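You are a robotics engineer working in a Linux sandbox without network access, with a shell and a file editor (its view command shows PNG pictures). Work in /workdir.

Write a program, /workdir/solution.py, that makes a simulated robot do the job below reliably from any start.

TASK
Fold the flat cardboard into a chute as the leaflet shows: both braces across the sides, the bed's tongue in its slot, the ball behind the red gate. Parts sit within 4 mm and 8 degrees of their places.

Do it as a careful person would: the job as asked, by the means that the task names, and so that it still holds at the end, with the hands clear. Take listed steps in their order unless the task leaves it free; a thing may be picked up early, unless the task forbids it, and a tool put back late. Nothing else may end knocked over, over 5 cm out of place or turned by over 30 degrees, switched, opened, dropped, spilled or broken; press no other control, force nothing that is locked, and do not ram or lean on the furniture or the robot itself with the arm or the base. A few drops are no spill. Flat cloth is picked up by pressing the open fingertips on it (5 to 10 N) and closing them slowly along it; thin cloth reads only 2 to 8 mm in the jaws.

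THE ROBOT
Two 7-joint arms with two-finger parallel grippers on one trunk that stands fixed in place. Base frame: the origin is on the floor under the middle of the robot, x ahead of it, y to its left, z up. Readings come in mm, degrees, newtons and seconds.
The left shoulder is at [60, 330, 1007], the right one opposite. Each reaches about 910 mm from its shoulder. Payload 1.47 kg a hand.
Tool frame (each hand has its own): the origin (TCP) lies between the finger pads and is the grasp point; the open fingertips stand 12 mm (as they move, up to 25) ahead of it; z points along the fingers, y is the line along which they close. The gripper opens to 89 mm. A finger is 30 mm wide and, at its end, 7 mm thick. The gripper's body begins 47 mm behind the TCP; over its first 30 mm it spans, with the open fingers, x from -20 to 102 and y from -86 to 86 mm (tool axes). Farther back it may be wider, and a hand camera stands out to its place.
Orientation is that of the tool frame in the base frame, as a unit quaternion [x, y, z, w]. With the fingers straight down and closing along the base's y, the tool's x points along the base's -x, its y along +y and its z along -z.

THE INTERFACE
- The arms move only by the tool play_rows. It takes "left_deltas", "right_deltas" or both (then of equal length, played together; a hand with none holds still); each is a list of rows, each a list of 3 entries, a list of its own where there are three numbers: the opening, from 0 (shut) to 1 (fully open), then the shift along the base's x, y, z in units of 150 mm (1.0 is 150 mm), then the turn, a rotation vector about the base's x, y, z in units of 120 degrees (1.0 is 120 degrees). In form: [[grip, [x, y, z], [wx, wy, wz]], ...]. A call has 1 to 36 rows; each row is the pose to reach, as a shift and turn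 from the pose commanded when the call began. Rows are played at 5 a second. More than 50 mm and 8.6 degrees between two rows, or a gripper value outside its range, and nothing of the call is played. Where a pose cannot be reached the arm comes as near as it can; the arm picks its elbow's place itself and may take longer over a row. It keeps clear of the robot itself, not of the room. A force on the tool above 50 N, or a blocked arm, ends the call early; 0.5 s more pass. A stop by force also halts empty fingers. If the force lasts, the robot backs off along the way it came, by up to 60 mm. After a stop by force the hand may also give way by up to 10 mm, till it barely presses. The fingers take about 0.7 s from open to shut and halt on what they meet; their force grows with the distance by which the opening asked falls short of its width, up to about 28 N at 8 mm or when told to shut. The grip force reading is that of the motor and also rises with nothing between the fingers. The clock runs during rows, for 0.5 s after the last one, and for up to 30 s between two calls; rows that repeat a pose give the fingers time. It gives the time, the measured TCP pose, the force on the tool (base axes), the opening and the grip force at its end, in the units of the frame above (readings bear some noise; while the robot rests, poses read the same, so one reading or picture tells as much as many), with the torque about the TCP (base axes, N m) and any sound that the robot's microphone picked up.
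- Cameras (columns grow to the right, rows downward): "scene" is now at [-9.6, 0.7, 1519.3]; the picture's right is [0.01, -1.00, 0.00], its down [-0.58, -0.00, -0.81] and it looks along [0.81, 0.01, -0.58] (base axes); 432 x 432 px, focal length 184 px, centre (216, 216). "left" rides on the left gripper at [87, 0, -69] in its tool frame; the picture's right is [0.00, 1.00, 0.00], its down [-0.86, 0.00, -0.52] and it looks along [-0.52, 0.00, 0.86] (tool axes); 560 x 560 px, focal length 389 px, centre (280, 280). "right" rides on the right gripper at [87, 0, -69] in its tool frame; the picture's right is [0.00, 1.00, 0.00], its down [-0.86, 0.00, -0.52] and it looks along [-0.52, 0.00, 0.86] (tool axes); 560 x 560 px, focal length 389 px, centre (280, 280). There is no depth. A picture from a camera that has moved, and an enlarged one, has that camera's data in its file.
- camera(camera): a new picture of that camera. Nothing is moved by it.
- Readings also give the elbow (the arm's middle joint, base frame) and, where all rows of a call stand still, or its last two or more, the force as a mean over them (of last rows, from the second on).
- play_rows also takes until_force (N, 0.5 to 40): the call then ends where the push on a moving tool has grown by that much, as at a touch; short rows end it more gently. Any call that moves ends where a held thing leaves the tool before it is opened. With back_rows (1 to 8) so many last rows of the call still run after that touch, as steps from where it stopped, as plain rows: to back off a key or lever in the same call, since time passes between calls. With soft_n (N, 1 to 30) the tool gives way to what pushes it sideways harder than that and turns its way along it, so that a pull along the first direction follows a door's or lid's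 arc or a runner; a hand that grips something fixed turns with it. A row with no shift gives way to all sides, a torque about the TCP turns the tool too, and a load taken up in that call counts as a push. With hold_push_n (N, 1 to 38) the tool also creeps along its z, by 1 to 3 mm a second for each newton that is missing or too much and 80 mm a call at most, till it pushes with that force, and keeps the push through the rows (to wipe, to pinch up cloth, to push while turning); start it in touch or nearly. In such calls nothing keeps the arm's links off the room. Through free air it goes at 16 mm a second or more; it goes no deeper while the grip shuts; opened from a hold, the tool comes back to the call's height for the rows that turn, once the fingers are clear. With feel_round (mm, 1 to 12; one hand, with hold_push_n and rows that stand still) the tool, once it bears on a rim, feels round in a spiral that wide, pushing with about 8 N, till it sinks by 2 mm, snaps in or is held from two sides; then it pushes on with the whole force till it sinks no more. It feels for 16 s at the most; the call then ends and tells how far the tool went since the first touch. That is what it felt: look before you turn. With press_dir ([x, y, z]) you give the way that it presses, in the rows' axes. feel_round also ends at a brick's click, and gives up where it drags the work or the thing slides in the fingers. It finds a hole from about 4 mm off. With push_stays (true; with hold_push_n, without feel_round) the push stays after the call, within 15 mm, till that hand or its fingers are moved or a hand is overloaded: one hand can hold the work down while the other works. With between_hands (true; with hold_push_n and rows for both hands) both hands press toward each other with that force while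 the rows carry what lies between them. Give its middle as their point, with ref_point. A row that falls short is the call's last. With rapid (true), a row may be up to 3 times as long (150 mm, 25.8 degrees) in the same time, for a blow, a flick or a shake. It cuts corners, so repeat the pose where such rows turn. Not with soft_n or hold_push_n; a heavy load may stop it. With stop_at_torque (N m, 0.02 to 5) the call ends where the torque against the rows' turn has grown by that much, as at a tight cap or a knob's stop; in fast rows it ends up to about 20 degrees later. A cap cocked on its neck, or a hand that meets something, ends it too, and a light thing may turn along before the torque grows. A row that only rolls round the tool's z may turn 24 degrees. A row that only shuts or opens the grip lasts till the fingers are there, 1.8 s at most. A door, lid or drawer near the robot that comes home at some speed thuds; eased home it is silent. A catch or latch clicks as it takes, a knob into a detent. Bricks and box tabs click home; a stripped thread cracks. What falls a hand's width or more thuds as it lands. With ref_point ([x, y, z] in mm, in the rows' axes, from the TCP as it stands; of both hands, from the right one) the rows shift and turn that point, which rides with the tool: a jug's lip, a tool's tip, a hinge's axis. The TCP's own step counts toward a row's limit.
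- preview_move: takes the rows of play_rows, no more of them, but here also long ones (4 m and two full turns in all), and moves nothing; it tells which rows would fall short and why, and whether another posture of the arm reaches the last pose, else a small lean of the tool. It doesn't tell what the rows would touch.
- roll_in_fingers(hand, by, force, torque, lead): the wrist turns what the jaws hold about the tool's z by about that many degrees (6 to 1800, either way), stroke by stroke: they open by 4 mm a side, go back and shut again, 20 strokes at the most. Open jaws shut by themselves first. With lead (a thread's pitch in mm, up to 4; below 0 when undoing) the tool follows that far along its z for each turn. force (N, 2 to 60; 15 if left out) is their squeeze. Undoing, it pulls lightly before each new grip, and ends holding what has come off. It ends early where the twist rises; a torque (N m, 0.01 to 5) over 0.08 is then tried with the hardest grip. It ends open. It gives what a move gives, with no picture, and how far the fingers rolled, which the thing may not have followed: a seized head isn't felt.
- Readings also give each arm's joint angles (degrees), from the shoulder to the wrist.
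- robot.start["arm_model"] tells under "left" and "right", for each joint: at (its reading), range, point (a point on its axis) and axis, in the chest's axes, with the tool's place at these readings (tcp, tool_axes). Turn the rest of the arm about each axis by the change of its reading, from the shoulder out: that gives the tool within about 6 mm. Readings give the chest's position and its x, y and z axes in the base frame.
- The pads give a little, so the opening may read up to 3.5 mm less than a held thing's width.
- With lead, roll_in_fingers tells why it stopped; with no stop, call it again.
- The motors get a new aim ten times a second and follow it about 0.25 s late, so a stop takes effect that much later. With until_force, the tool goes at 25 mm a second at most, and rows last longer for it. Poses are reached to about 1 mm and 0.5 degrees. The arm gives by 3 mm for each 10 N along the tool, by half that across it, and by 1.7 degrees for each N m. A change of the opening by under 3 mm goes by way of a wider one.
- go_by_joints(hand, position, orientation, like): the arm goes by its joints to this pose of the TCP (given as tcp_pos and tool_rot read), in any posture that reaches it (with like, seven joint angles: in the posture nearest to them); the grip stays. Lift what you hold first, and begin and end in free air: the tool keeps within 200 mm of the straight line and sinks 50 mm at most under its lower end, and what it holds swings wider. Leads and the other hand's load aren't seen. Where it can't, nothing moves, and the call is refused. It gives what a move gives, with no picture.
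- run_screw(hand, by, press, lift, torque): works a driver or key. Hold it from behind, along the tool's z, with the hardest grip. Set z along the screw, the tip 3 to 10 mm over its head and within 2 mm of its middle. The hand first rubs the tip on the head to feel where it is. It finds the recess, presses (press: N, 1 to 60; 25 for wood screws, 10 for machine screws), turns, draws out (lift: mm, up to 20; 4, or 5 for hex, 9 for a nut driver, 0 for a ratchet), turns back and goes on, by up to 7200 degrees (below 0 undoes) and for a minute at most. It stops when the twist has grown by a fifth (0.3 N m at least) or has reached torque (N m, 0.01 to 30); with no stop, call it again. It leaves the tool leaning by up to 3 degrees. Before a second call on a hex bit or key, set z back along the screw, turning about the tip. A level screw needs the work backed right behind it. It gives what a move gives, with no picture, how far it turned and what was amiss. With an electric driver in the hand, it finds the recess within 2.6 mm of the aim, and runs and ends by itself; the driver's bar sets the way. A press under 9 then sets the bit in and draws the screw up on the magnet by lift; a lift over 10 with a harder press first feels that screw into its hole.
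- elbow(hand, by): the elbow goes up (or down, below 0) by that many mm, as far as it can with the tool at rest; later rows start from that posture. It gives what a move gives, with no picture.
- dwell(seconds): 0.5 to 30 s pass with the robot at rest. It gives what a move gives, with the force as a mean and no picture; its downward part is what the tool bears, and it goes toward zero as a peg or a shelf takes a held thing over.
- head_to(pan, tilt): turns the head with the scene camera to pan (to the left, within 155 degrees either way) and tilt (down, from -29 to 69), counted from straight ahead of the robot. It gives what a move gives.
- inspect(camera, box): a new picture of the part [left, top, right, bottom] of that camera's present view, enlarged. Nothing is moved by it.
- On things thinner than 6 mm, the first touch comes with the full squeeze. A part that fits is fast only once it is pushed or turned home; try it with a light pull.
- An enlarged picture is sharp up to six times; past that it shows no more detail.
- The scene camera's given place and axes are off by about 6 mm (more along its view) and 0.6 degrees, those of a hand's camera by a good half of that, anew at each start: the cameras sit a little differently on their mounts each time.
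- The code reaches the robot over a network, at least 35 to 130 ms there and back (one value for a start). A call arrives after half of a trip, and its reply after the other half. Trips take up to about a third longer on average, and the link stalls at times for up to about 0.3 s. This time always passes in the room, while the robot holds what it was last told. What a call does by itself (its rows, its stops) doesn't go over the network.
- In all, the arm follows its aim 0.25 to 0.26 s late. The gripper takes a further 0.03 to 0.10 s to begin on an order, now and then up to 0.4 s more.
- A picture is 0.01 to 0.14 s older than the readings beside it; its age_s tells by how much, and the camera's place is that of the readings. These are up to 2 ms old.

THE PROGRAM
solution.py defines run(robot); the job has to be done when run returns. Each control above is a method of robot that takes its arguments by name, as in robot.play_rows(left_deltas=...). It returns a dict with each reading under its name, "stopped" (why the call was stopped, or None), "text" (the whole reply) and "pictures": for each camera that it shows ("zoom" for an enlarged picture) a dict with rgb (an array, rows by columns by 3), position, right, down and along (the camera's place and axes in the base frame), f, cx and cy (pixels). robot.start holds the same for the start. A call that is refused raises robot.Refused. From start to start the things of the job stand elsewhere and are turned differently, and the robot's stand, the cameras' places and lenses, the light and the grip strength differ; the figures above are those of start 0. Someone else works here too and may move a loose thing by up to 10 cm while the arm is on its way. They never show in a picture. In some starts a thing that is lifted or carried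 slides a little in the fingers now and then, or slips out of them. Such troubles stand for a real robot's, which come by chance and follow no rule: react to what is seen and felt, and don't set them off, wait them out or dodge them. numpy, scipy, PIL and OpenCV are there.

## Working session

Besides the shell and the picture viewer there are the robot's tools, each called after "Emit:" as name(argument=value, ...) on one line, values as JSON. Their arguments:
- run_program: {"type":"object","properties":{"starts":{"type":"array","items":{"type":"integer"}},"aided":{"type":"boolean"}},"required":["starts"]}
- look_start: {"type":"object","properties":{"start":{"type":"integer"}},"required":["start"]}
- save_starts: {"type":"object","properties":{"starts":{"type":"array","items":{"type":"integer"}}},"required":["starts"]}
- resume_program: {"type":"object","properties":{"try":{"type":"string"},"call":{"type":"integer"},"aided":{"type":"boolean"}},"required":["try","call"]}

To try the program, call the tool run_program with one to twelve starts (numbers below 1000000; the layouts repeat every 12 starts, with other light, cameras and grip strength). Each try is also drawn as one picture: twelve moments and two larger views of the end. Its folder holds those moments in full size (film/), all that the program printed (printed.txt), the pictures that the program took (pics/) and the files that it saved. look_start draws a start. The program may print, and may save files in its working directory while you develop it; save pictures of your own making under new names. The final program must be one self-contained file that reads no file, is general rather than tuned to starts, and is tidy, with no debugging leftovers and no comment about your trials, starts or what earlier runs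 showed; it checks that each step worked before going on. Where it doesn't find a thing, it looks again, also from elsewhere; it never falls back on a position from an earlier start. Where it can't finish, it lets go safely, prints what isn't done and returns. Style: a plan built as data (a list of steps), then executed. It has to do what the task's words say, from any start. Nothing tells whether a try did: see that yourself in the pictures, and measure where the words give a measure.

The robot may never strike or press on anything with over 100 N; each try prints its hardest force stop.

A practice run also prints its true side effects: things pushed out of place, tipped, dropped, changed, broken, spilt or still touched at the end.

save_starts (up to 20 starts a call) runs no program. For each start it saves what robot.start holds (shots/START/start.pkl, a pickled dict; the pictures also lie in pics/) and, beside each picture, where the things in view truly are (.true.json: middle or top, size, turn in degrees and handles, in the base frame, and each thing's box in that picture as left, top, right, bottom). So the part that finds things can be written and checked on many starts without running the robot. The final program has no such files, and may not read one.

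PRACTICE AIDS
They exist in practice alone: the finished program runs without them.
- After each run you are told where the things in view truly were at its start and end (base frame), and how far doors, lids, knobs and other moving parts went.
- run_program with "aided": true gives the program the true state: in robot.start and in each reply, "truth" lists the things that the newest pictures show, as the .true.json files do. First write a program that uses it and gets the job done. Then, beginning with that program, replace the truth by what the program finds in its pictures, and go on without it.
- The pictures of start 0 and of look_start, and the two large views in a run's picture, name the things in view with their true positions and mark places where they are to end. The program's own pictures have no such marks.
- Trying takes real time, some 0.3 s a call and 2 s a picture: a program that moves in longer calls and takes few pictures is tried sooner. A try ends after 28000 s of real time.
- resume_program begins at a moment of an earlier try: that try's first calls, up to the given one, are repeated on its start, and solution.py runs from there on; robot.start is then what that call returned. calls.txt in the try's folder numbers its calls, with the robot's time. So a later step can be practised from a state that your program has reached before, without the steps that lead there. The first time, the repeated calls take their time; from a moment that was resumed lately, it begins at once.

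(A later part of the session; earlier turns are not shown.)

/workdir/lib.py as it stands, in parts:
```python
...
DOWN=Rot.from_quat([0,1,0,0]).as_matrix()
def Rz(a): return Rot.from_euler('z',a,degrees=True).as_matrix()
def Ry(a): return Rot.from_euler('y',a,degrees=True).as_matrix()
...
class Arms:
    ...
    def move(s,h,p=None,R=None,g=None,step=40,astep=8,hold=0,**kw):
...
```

Emit:
run_program(starts=[8])

```text
start 8: the program ran to its end; ended at 6 s after 10 calls; force stops 0; side effects: none; picture: runs/002_start8/film.png
truly, at the start (base frame, mm): fold-up chute middle [601.0, 202.0, 741.0], turned -109.0 degrees; tall brace middle [612.0, -120.0, 785.0], turned -4.0 degrees; low brace middle [621.0, -50.0, 767.0], turned -4.0 degrees; red gate middle [491.0, -42.0, 784.0], turned -4.0 degrees; orange ball middle [492.0, -113.0, 771.0], turned -94.0 degrees; fold-up chute near side middle [543.0, 247.0, 741.0], turned to 0.0 degrees (shut 90.0, open 0.0); yellow towel middle [525.0, -361.0, 768.0]; small parts board middle [554.0, -81.0, 751.0], turned -94.0 degrees; fold-up chute back wall middle [656.0, 365.0, 741.0], turned to -0.0 degrees (shut 90.0, open 0.0); fold-up chute far side middle [676.0, 203.0, 741.0], turned to 0.0 degrees (shut 90.0, open 0.0); fold-up chute long bed middle [711.0, 526.0, 741.0], turned to 0.0 degrees (shut 109.0, open 0.0)
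truly, at the end (base frame, mm): fold-up chute middle [601.0, 202.0, 741.0], turned -109.0 degrees; tall brace middle [612.0, -120.0, 785.0], turned -4.0 degrees; low brace middle [621.0, -50.0, 767.0], turned -4.0 degrees; red gate middle [491.0, -42.0, 784.0], turned -4.0 degrees; orange ball middle [492.0, -113.0, 771.0], turned -94.0 degrees; small parts board middle [554.0, -81.0, 751.0], turned -94.0 degrees; fold-up chute near side middle [543.0, 247.0, 741.0], turned to 0.0 degrees (shut 90.0, open 0.0); fold-up chute far side middle [676.0, 203.0, 741.0], turned to 0.0 degrees (shut 90.0, open 0.0); fold-up chute back wall middle [656.0, 365.0, 741.0], turned to -0.0 degrees (shut 90.0, open 0.0); yellow towel middle [525.0, -361.0, 768.0]; chute leaflet middle [884.0, 193.0, 873.0], turned -93.0 degrees; fold-up chute long bed middle [711.0, 526.0, 741.0], turned to 0.0 degrees (shut 109.0, open 0.0); blue t-shirt middle [880.0, -132.0, 771.0]
truly, parts that move: fold-up chute near side turns from 90 (shut) to 0 (open) degrees: 0 at the start, 0 to 0 on the way, 0 at the end; fold-up chute back wall turns from 90 (shut) to 0 (open) degrees: -0 at the start, -0 to -0 on the way, -0 at the end; fold-up chute far side turns from 90 (shut) to 0 (open) degrees: 0 at the start, 0 to 0 on the way, 0 at the end; fold-up chute long bed turns from 109 (shut) to 0 (open) degrees: 0 at the start, 0 to 0 on the way, 0 at the end
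time: 2.0
left_tcp_pos: [450.7, 519.5, 1051.3]
left_tool_rot: [0.001, 1.0, -0.002, 0.001]
left_wrist_force: [0.8, -0.4, 0.6]
left_ft_torque: [0.06, -0.03, -0.01]
left_width: 88.7
left_gripper_force: 0.0
left_joint angles: [70.2, -49.4, -65.7, 109.1, -43.8, 94.6, -169.7]
left_elbow: [30.5, 540.5, 1210.5]
right_tcp_pos: [422.1, -190.0, 1021.9]
right_tool_rot: [0.0, 1.0, 0.0, 0.0]
right_wrist_force: [0.2, -0.2, -0.5]
right_ft_torque: [0.0, 0.0, 0.01]
right_width: 88.8
right_gripper_force: 0.0
right_joint angles: [62.2, -21.9, -35.3, 125.2, -13.0, 73.3, -147.2]
right_elbow: [55.4, -402.3, 1293.2]
left joints allow a turn about the tool's z of: [20.0, -360.0]
chest position: [0.3, -0.2, 1007.0]
chest axes: [[1.0, 0.0, 0.0], [0.0, 1.0, 0.0001], [0.0, -0.0001, 1.0]]
head pan, tilt: [-0.5, 46.8] dict_keys(['stopped', 'text', 'time', 'left_tcp_pos', 'left_tool_rot', 'left_wrist_force', 'left_ft_torque', 'left_width', 'left_gripper_force', 'left_joint angles', 'left_elbow', 'right_tcp_pos', 'right_tool_rot', 'right_wrist_force', 'right_ft_torque', 'right_width', 'right_gripper_force', 'right_joint angles', 'right_elbow', "left joints allow a turn about the tool's z of", 'chest position', 'chest axes', 'head pan, tilt', 'pictures'])
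taken
2.00 times; it has an f, cx and cy of its own
```

```bash
cd /workdir; ls -R runs/002_start8 | head -60; cat runs/002_start8/calls.txt; cat runs/002_start8/pics/*zoom*.json
```

```text
runs/002_start8:
calls.txt
film
film.png
pics
printed.txt
solution.py

runs/002_start8/film:
00_0s.png
01_0s.png
02_0s.png
03_2s.png
04_2s.png
05_2s.png
06_2s.png
07_2s.png
08_2s.png
09_6s.png
10_6s.png
11_6s.png

runs/002_start8/pics:
000_left.json
000_left.png
000_right.json
000_right.png
000_scene.json
000_scene.png
002_scene.json
002_scene.png
003_zoom.json
003_zoom.png
004_zoom.json
004_zoom.png
006_left.json
006_left.png
007_zoom.json
007_zoom.png
009_right.json
009_right.png
010_zoom.json
010_zoom.png
1 2.0 s play_rows
2 2.1 s camera
3 2.1 s inspect
4 2.2 s inspect
5 4.4 s play_rows
6 4.4 s camera
7 4.5 s inspect
8 6.1 s play_rows
9 6.1 s camera
10 6.2 s inspect
{"position": [-18.2, -0.6, 1502.3], "right": [-0.0082, -1.0, 0.0001], "down": [-0.7284, 0.0059, -0.6851], "along": [0.6851, -0.0057, -0.7285], "f": 890.2, "cx": 393.1, "cy": 393.1, "age_s": 0.103}{"position": [-18.1, -0.6, 1502.3], "right": [-0.0082, -1.0, 0.0], "down": [-0.7285, 0.0059, -0.685], "along": [0.685, -0.0056, -0.7285], "f": 1780.3, "cx": 786.2, "cy": 743.0, "age_s": 0.096}{"position": [430.1, 229.0, 1018.7], "right": [-0.0009, 1.0, 0.002], "down": [0.8566, -0.0003, 0.5161], "along": [0.5161, 0.0022, -0.8566], "f": 545.1, "cx": 280.0, "cy": 252.0, "age_s": 0.102}{"position": [384.5, -78.4, 947.8], "right": [-0.0006, 1.0, -0.0018], "down": [0.8574, 0.0015, 0.5147], "along": [0.5147, -0.0013, -0.8574], "f": 778.7, "cx": 280.0, "cy": 360.0, "age_s": 0.117}
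```

View /workdir/runs/002_start8/film.png

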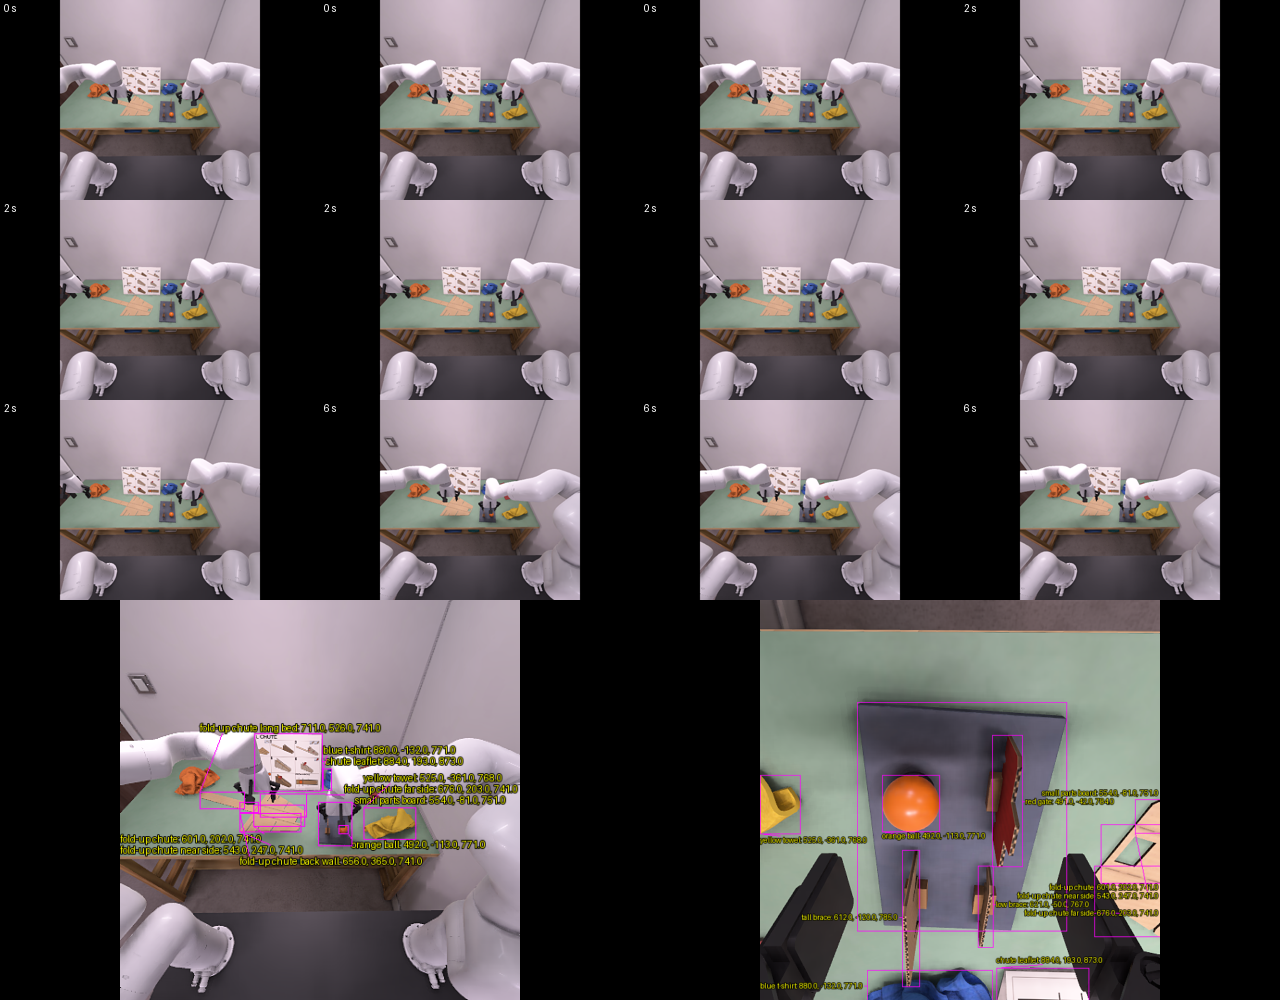

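View /workdir/runs/002_start8/pics/003_zoom.png

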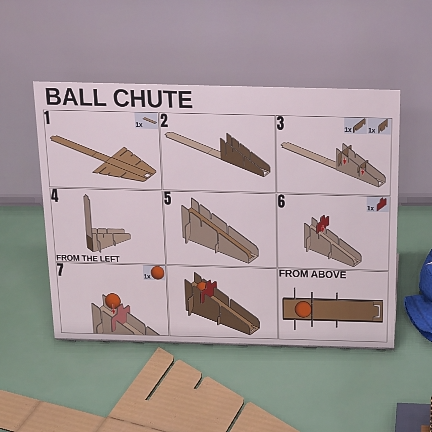

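View /workdir/runs/002_start8/pics/007_zoom.png

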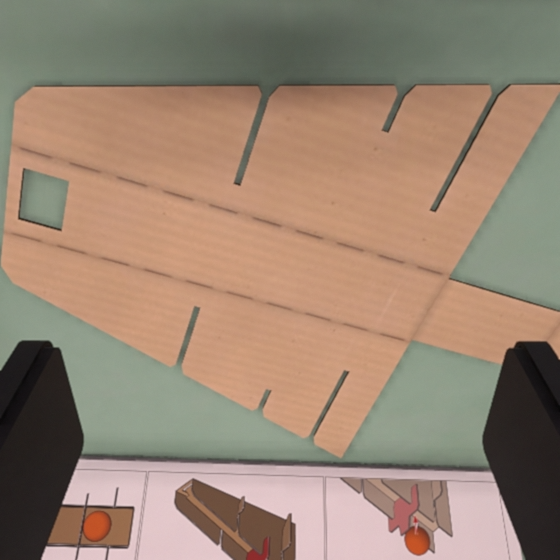

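```bash
cd /workdir; cat > solution.py <<'E'
import sys; sys.path.insert(0,'/workdir')
from lib import *
def run(robot):
    A=Arms(robot)
    # leaflet with left camera
    A.move('left',[640,195,960],Ry(-42)@DOWN)
    robot.camera(camera='left')
    for i in range(3):
        for j in range(3):
            x=20+180*i; y=30+130*j
            robot.inspect(camera='left',box=[x,y,x+170,y+170])
    # card from straight above
    A.move('left',[500,250,1000],Ry(20)@DOWN)
    robot.camera(camera='left')
    A.move('left',[600,480,950],Ry(20)@DOWN)
    robot.camera(camera='left')
    A.move('left',[450,520,1050],DOWN)
    # parts from the side
    A.move('right',[540,-200,950],Rz(90)@DOWN)
    A.move('right',[550,-200,880],Rz(90)@Ry(-20)@DOWN)
    robot.camera(camera='right')
    A.move('right',[540,-100,980],DOWN)
    A.move('right',[540,30,950],Rz(-90)@DOWN)
    A.move('right',[550,40,860],Rz(-90)@Ry(-25)@DOWN)
    r=robot.camera(camera='right')
    print(A.last['text'])
E
```

```text
(no output)
```

Emit:
run_program(starts=[8])

```text
start 8: the program ran to its end; ended at 19 s after 23 calls; force stops 0; side effects: none; picture: runs/003_start8/film.png
truly, at the start (base frame, mm): fold-up chute middle [601.0, 202.0, 741.0], turned -109.0 degrees; tall brace middle [612.0, -120.0, 785.0], turned -4.0 degrees; low brace middle [621.0, -50.0, 767.0], turned -4.0 degrees; red gate middle [491.0, -42.0, 784.0], turned -4.0 degrees; orange ball middle [492.0, -113.0, 771.0], turned -94.0 degrees; fold-up chute near side middle [543.0, 247.0, 741.0], turned to 0.0 degrees (shut 90.0, open 0.0); yellow towel middle [525.0, -361.0, 768.0]; small parts board middle [554.0, -81.0, 751.0], turned -94.0 degrees; fold-up chute back wall middle [656.0, 365.0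, 741.0], turned to -0.0 degrees (shut 90.0, open 0.0); fold-up chute far side middle [676.0, 203.0, 741.0], turned to 0.0 degrees (shut 90.0, open 0.0); fold-up chute long bed middle [711.0, 526.0, 741.0], turned to 0.0 degrees (shut 109.0, open 0.0)
truly, at the end (base frame, mm): fold-up chute middle [601.0, 202.0, 741.0], turned -109.0 degrees; tall brace middle [612.0, -120.0, 785.0], turned -4.0 degrees; low brace middle [621.0, -50.0, 767.0], turned -4.0 degrees; red gate middle [491.0, -42.0, 784.0], turned -4.0 degrees; orange ball middle [492.0, -113.0, 771.0], turned -94.0 degrees; small parts board middle [554.0, -81.0, 751.0], turned -94.0 degrees; fold-up chute near side middle [543.0, 247.0, 741.0], turned to 0.0 degrees (shut 90.0, open 0.0); fold-up chute far side middle [676.0, 203.0, 741.0], turned to 0.0 degrees (shut 90.0, open 0.0); chute leaflet middle [884.0, 193.0, 873.0], turned -93.0 degrees; fold-up chute back wall middle [656.0, 365.0, 741.0], turned to -0.0 degrees (shut 90.0, open 0.0); fold-up chute long bed middle [711.0, 526.0, 741.0], turned to 0.0 degrees (shut 109.0, open 0.0); blue t-shirt middle [880.0, -132.0, 771.0]; yellow towel middle [525.0, -361.0, 768.0]
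truly, parts that move: fold-up chute near side turns from 90 (shut) to 0 (open) degrees: 0 at the start, 0 to 0 on the way, 0 at the end; fold-up chute back wall turns from 90 (shut) to 0 (open) degrees: -0 at the start, -0 to -0 on the way, -0 at the end; fold-up chute far side turns from 90 (shut) to 0 (open) degrees: 0 at the start, 0 to 0 on the way, 0 at the end; fold-up chute long bed turns from 109 (shut) to 0 (open) degrees: 0 at the start, 0 to 0 on the way, 0 at the end
STOP stopped in row 6 (right hand): the arm was blocked (forearm on something outside); the commanded pose is now the measured one
STOP stopped in row 2 (right hand): the arm was blocked (forearm on something outside); the commanded pose is now the measured one
time: 18.4
left_tcp_pos: [451.6, 519.9, 1049.4]
left_tool_rot: [0.0, 1.0, 0.003, -0.002]
left_wrist_force: [-0.3, 0.0, 0.4]
left_ft_torque: [0.04, 0.01, -0.01]
left_width: 88.7
left_gripper_force: 0.0
left_joint angles: [70.3, -48.7, -66.2, 109.1, -43.7, 94.3, -169.8]
left_elbow: [35.4, 541.0, 1216.5]
right_tcp_pos: [543.3, 31.8, 922.3]
right_tool_rot: [0.707, 0.704, -0.048, 0.049]
right_wrist_force: [0.9, -0.6, -0.1]
right_ft_torque: [0.0, 0.0, 0.0]
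right_width: 88.8
right_gripper_force: 0.0
right_joint angles: [175.3, -66.7, -92.3, 74.2, -69.7, 101.5, -20.1]
right_elbow: [332.7, -299.9, 1120.1]
right hand out of reach, approached as far as the arm can: row 2 (row 2: joint 1 at its end (1 is at the shoulder); short by 17.0 mm and 5.0 degrees)
right joints allow a turn about the tool's z of: [190.0, -150.0]
chest position: [0.4, -0.1, 1007.0]
chest axes: [[1.0, 0.0, -0.0001], [0.0, 1.0, 0.0], [0.0001, 0.0, 1.0]]
head pan, tilt: [-0.5, 46.8]
hardest press of base, trunk or arm so far: 42 N
stops so far: 2
```

```bash
cd /workdir; cat > mont.py <<'E'
import sys
from PIL import Image, ImageDraw
def mont(fs,out,cols=3,sz=560):
    n=len(fs); W=Image.new('RGB',(sz*cols,sz*((n+cols-1)//cols)))
    for i,f in enumerate(fs):
        im=Image.open(f).convert('RGB').resize((sz,sz),Image.LANCZOS)
        ImageDraw.Draw(im).text((3,3),'/'.join(f.split('/')[-3:]),fill=(255,255,0))
        W.paste(im,(sz*(i%cols),sz*(i//cols)))
    W.save(out)
if __name__=='__main__': mont(sys.argv[4:],sys.argv[1],int(sys.argv[2]),int(sys.argv[3]))
E
ls runs/003_start8/pics/*.png; python3 -c "
from PIL import Image
import glob
fs=sorted(glob.glob('runs/003_start8/pics/*zoom.png'))
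W=Image.new('RGB',(1680,1680))
for k,f in enumerate(fs):
    W.paste(Image.open(f),(560*(k//3),560*(k%3)))
W.rotate(180).save('m.png')
"; python3 mont.py m2.png 3 560 $(ls runs/003_start8/pics/0*{left,right}.png | grep -v 000_)
```

```text
runs/003_start8/pics/000_left.png
runs/003_start8/pics/000_right.png
runs/003_start8/pics/000_scene.png
runs/003_start8/pics/002_left.png
runs/003_start8/pics/003_zoom.png
runs/003_start8/pics/004_zoom.png
runs/003_start8/pics/005_zoom.png
runs/003_start8/pics/006_zoom.png
runs/003_start8/pics/007_zoom.png
runs/003_start8/pics/008_zoom.png
runs/003_start8/pics/009_zoom.png
runs/003_start8/pics/010_zoom.png
runs/003_start8/pics/011_zoom.png
runs/003_start8/pics/013_left.png
runs/003_start8/pics/016_left.png
runs/003_start8/pics/021_right.png
runs/003_start8/pics/026_right.png
```

View /workdir/m.png

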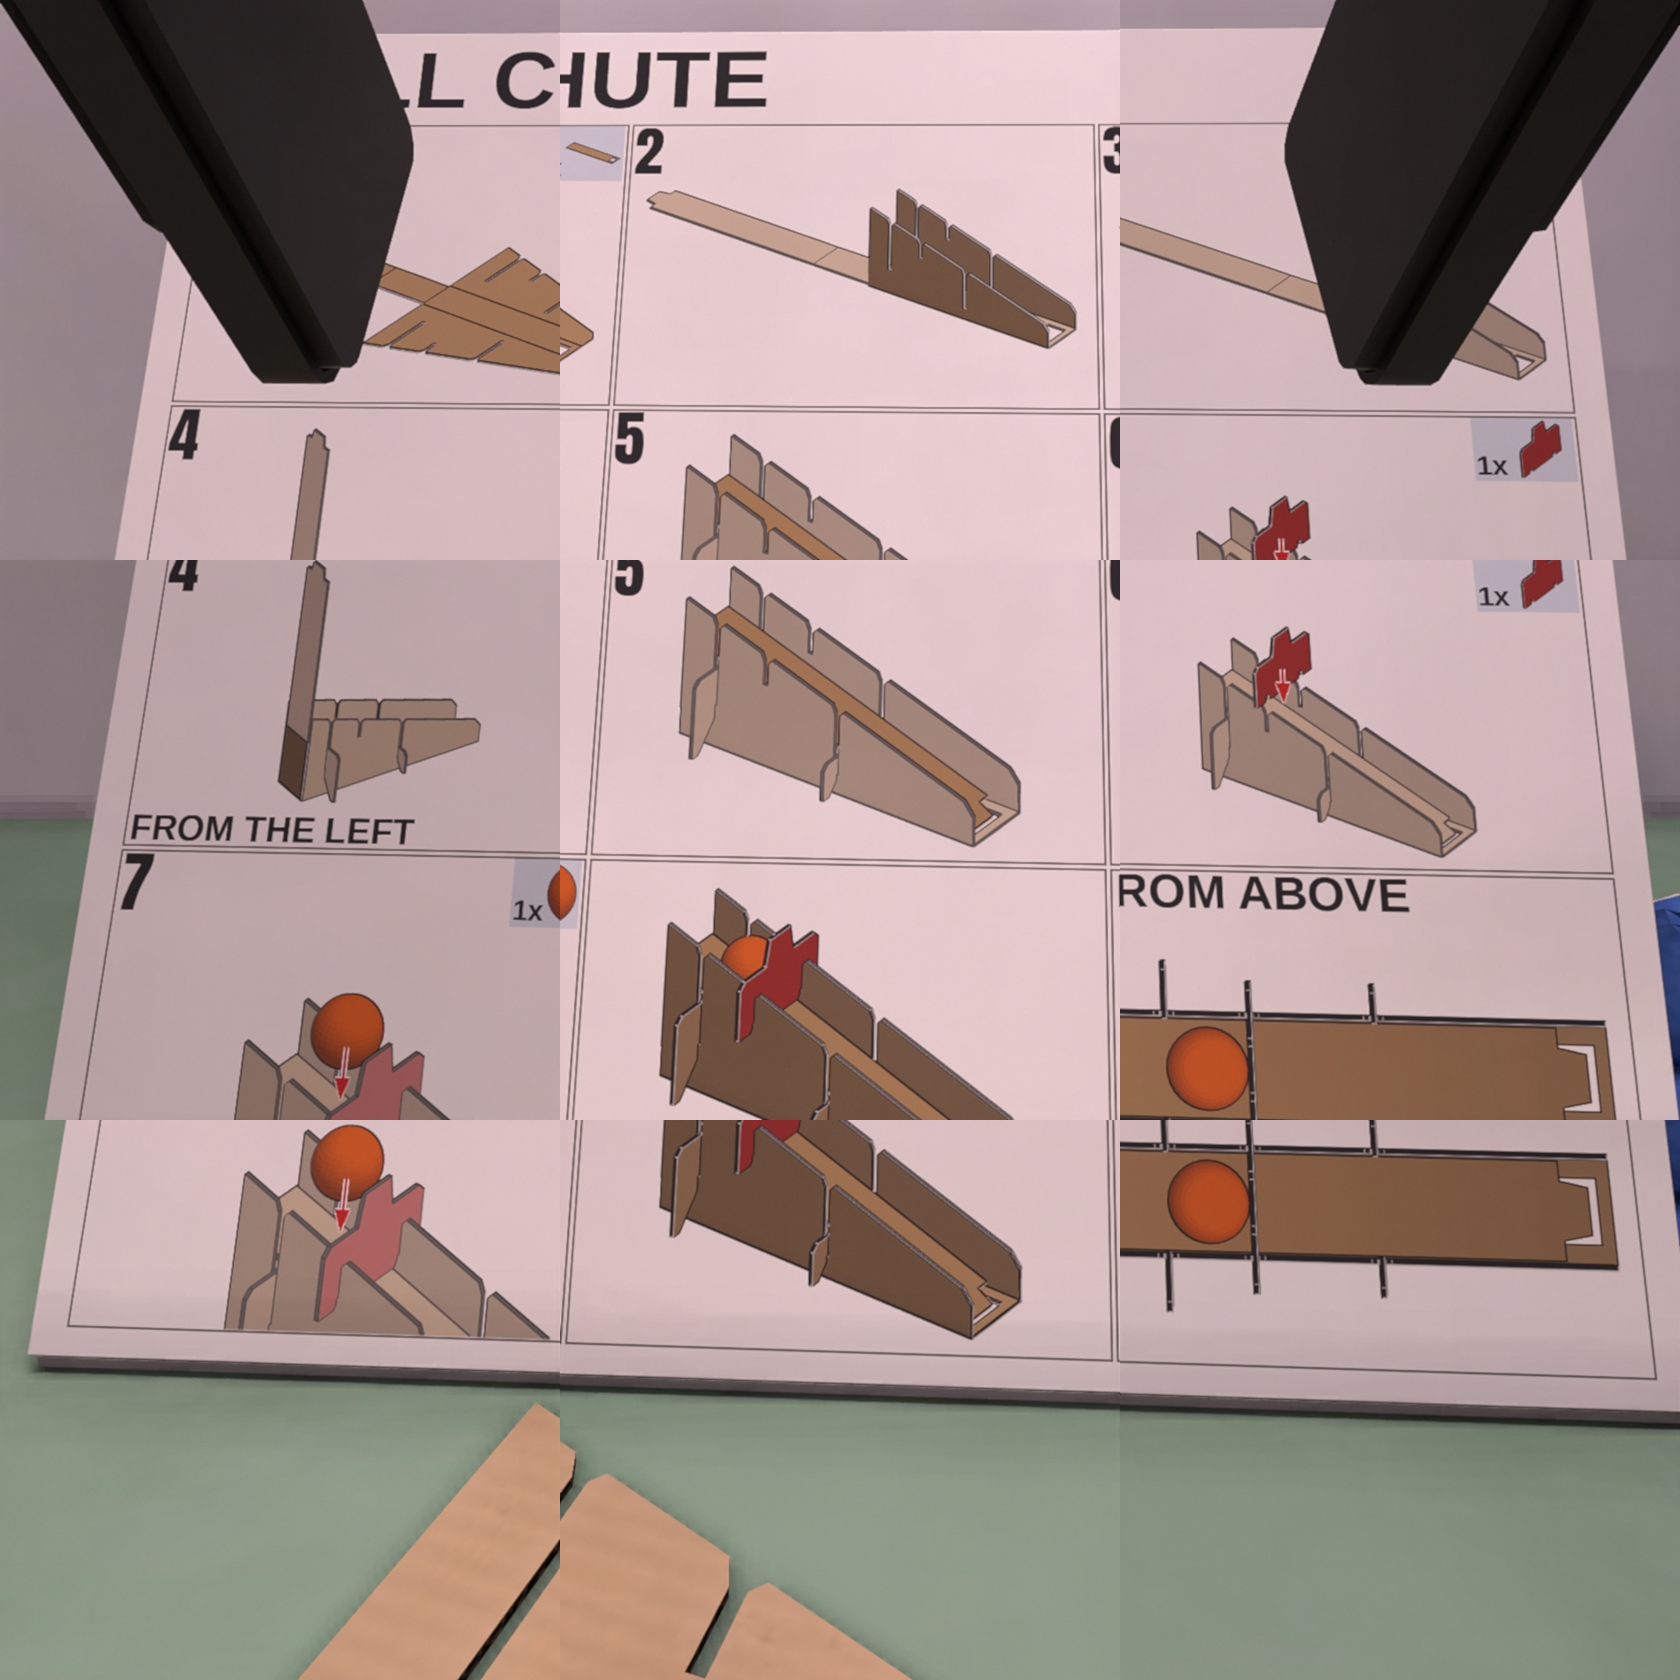

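View /workdir/m2.png

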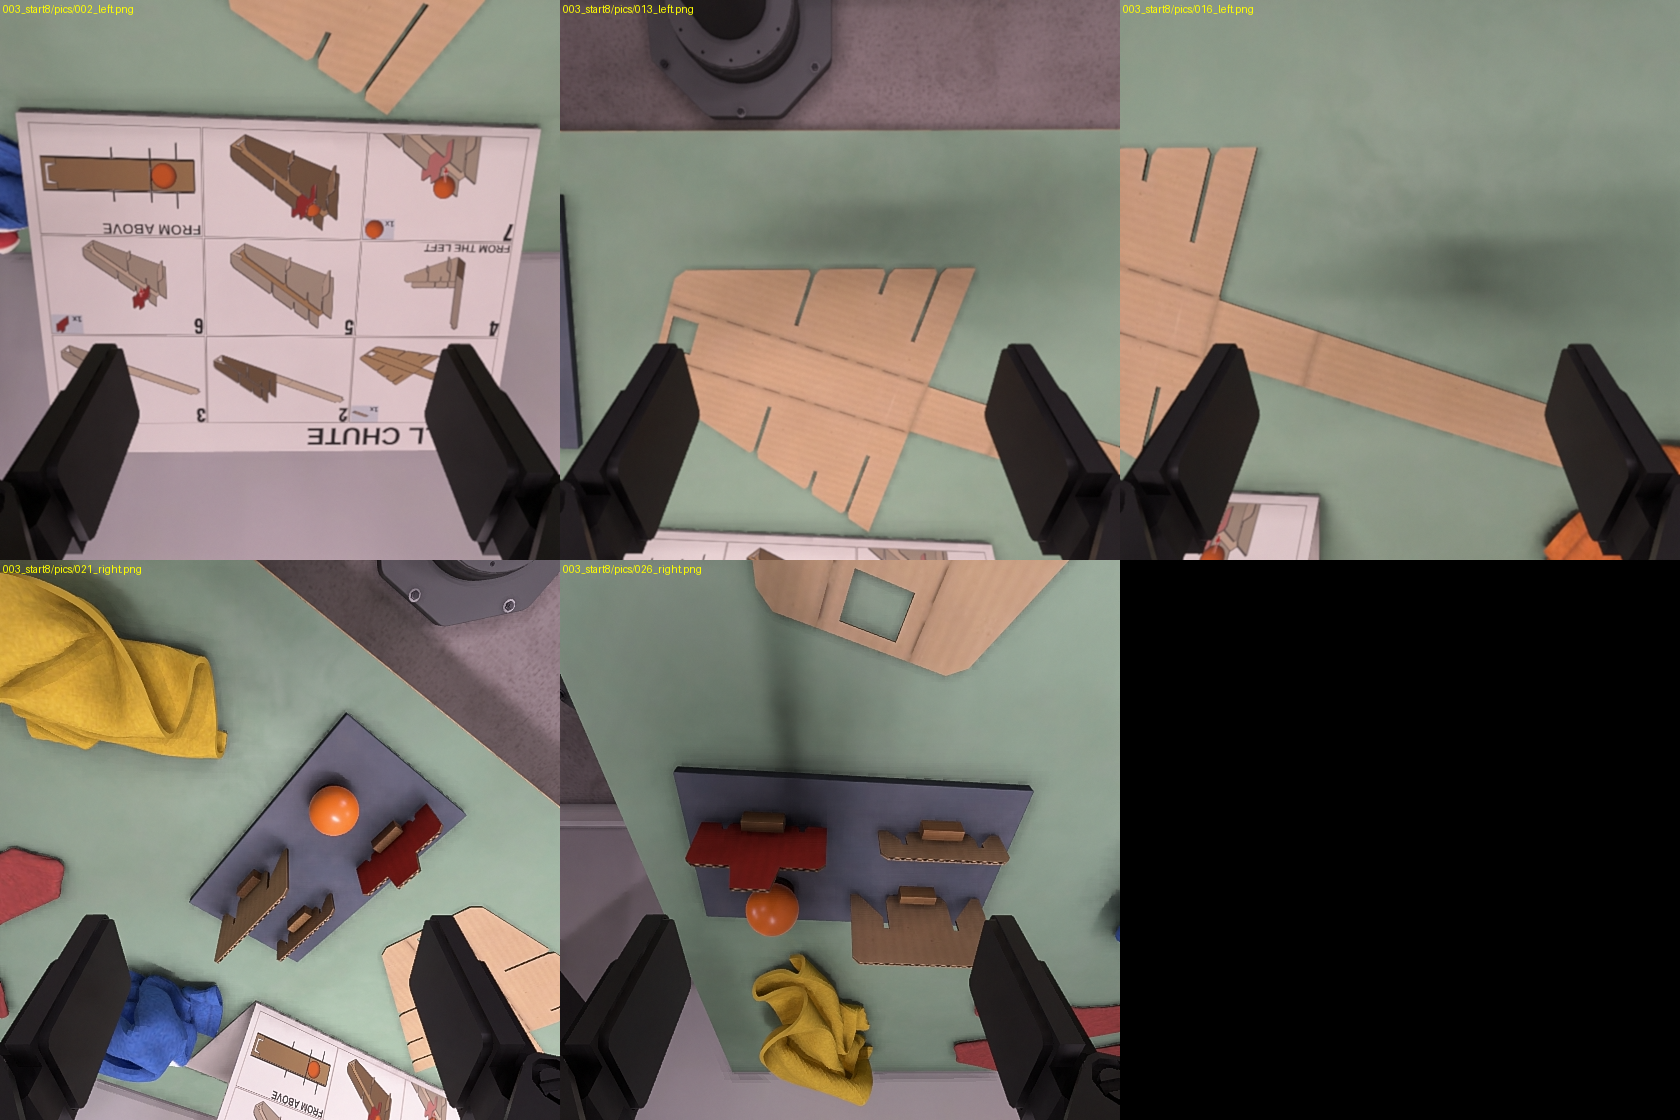

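```bash
cd /workdir; cat runs/003_start8/calls.txt | tail -14; ls runs/003_start8/film; python3 mont.py m.png 3 500 runs/003_start8/film/{06,07,08,09,10,11}*
cat > geo.py <<'E'
import json, numpy as np, cv2
from PIL import Image
def load(f):
    c=json.load(open(f[:-4]+'.json')); c['rgb']=np.array(Image.open(f).convert('RGB')); return c
def proj(c,P):
    d=np.asarray(P,float)-c['position']; z=d@np.array(c['along'])
    return np.stack([c['cx']+c['f']*(d@np.array(c['right']))/z, c['cy']+c['f']*(d@np.array(c['down']))/z],-1)
def ortho(c,o,a,b,ra,rb,s=3,grid=10):
    A,B=np.meshgrid(np.arange(ra[0],ra[1],1/s),np.arange(rb[1],rb[0],-1/s))
    P=np.array(o)+A[...,None]*a+B[...,None]*b
    uv=proj(c,P).astype(np.float32)-0.5
    im=cv2.remap(c['rgb'],uv[...,0],uv[...,1],cv2.INTER_CUBIC)
    if grid:
        g=im.copy()
        for x in range(int(np.ceil(ra[0]/grid)*grid),int(ra[1]),grid):
            X=int(round((x-ra[0])*s)); cv2.line(g,(X,0),(X,g.shape[0]),(0,0,255) if x%50==0 else (80,80,80),1)
            if x%20==0: cv2.putText(im,str(x),(X,12),0,0.4,(255,255,0));cv2.putText(g,str(x),(X,12),0,0.4,(255,255,0))
        for y in range(int(np.ceil(rb[0]/grid)*grid),int(rb[1]),grid):
            Y=int(round((rb[1]-y)*s)); cv2.line(g,(0,Y),(g.shape[1],Y),(0,0,255) if y%50==0 else (80,80,80),1)
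            if y%20==0: cv2.putText(im,str(y),(0,Y),0,0.4,(255,255,0));cv2.putText(g,str(y),(0,Y),0,0.4,(255,255,0))
        im=(0.6*im+0.4*g).astype(np.uint8)
    return im
E
python3 -c "
from geo import *
c=load('runs/002_start8/pics/007_zoom.png')
y=np.radians(-109); a=np.array([np.cos(y),np.sin(y),0]); b=np.array([-a[1],a[0],0])
Image.fromarray(ortho(c,[601,202,743],a,b,(-170,150),(-175,175),4.5)).save('m2.png')
"
```

```text
10 2.5 s inspect
11 2.5 s inspect
12 4.7 s play_rows
13 4.8 s camera
14 6.8 s play_rows
15 6.8 s camera
16 9.2 s play_rows
17 10.9 s play_rows
18 12.5 s play_rows
19 12.6 s camera
20 14.4 s play_rows
21 17.3 s play_rows
22 18.4 s play_rows
23 18.5 s camera
00_0s.png
01_0s.png
02_7s.png
03_7s.png
04_7s.png
05_13s.png
06_13s.png
07_18s.png
08_18s.png
09_18s.png
10_19s.png
11_19s.png
```

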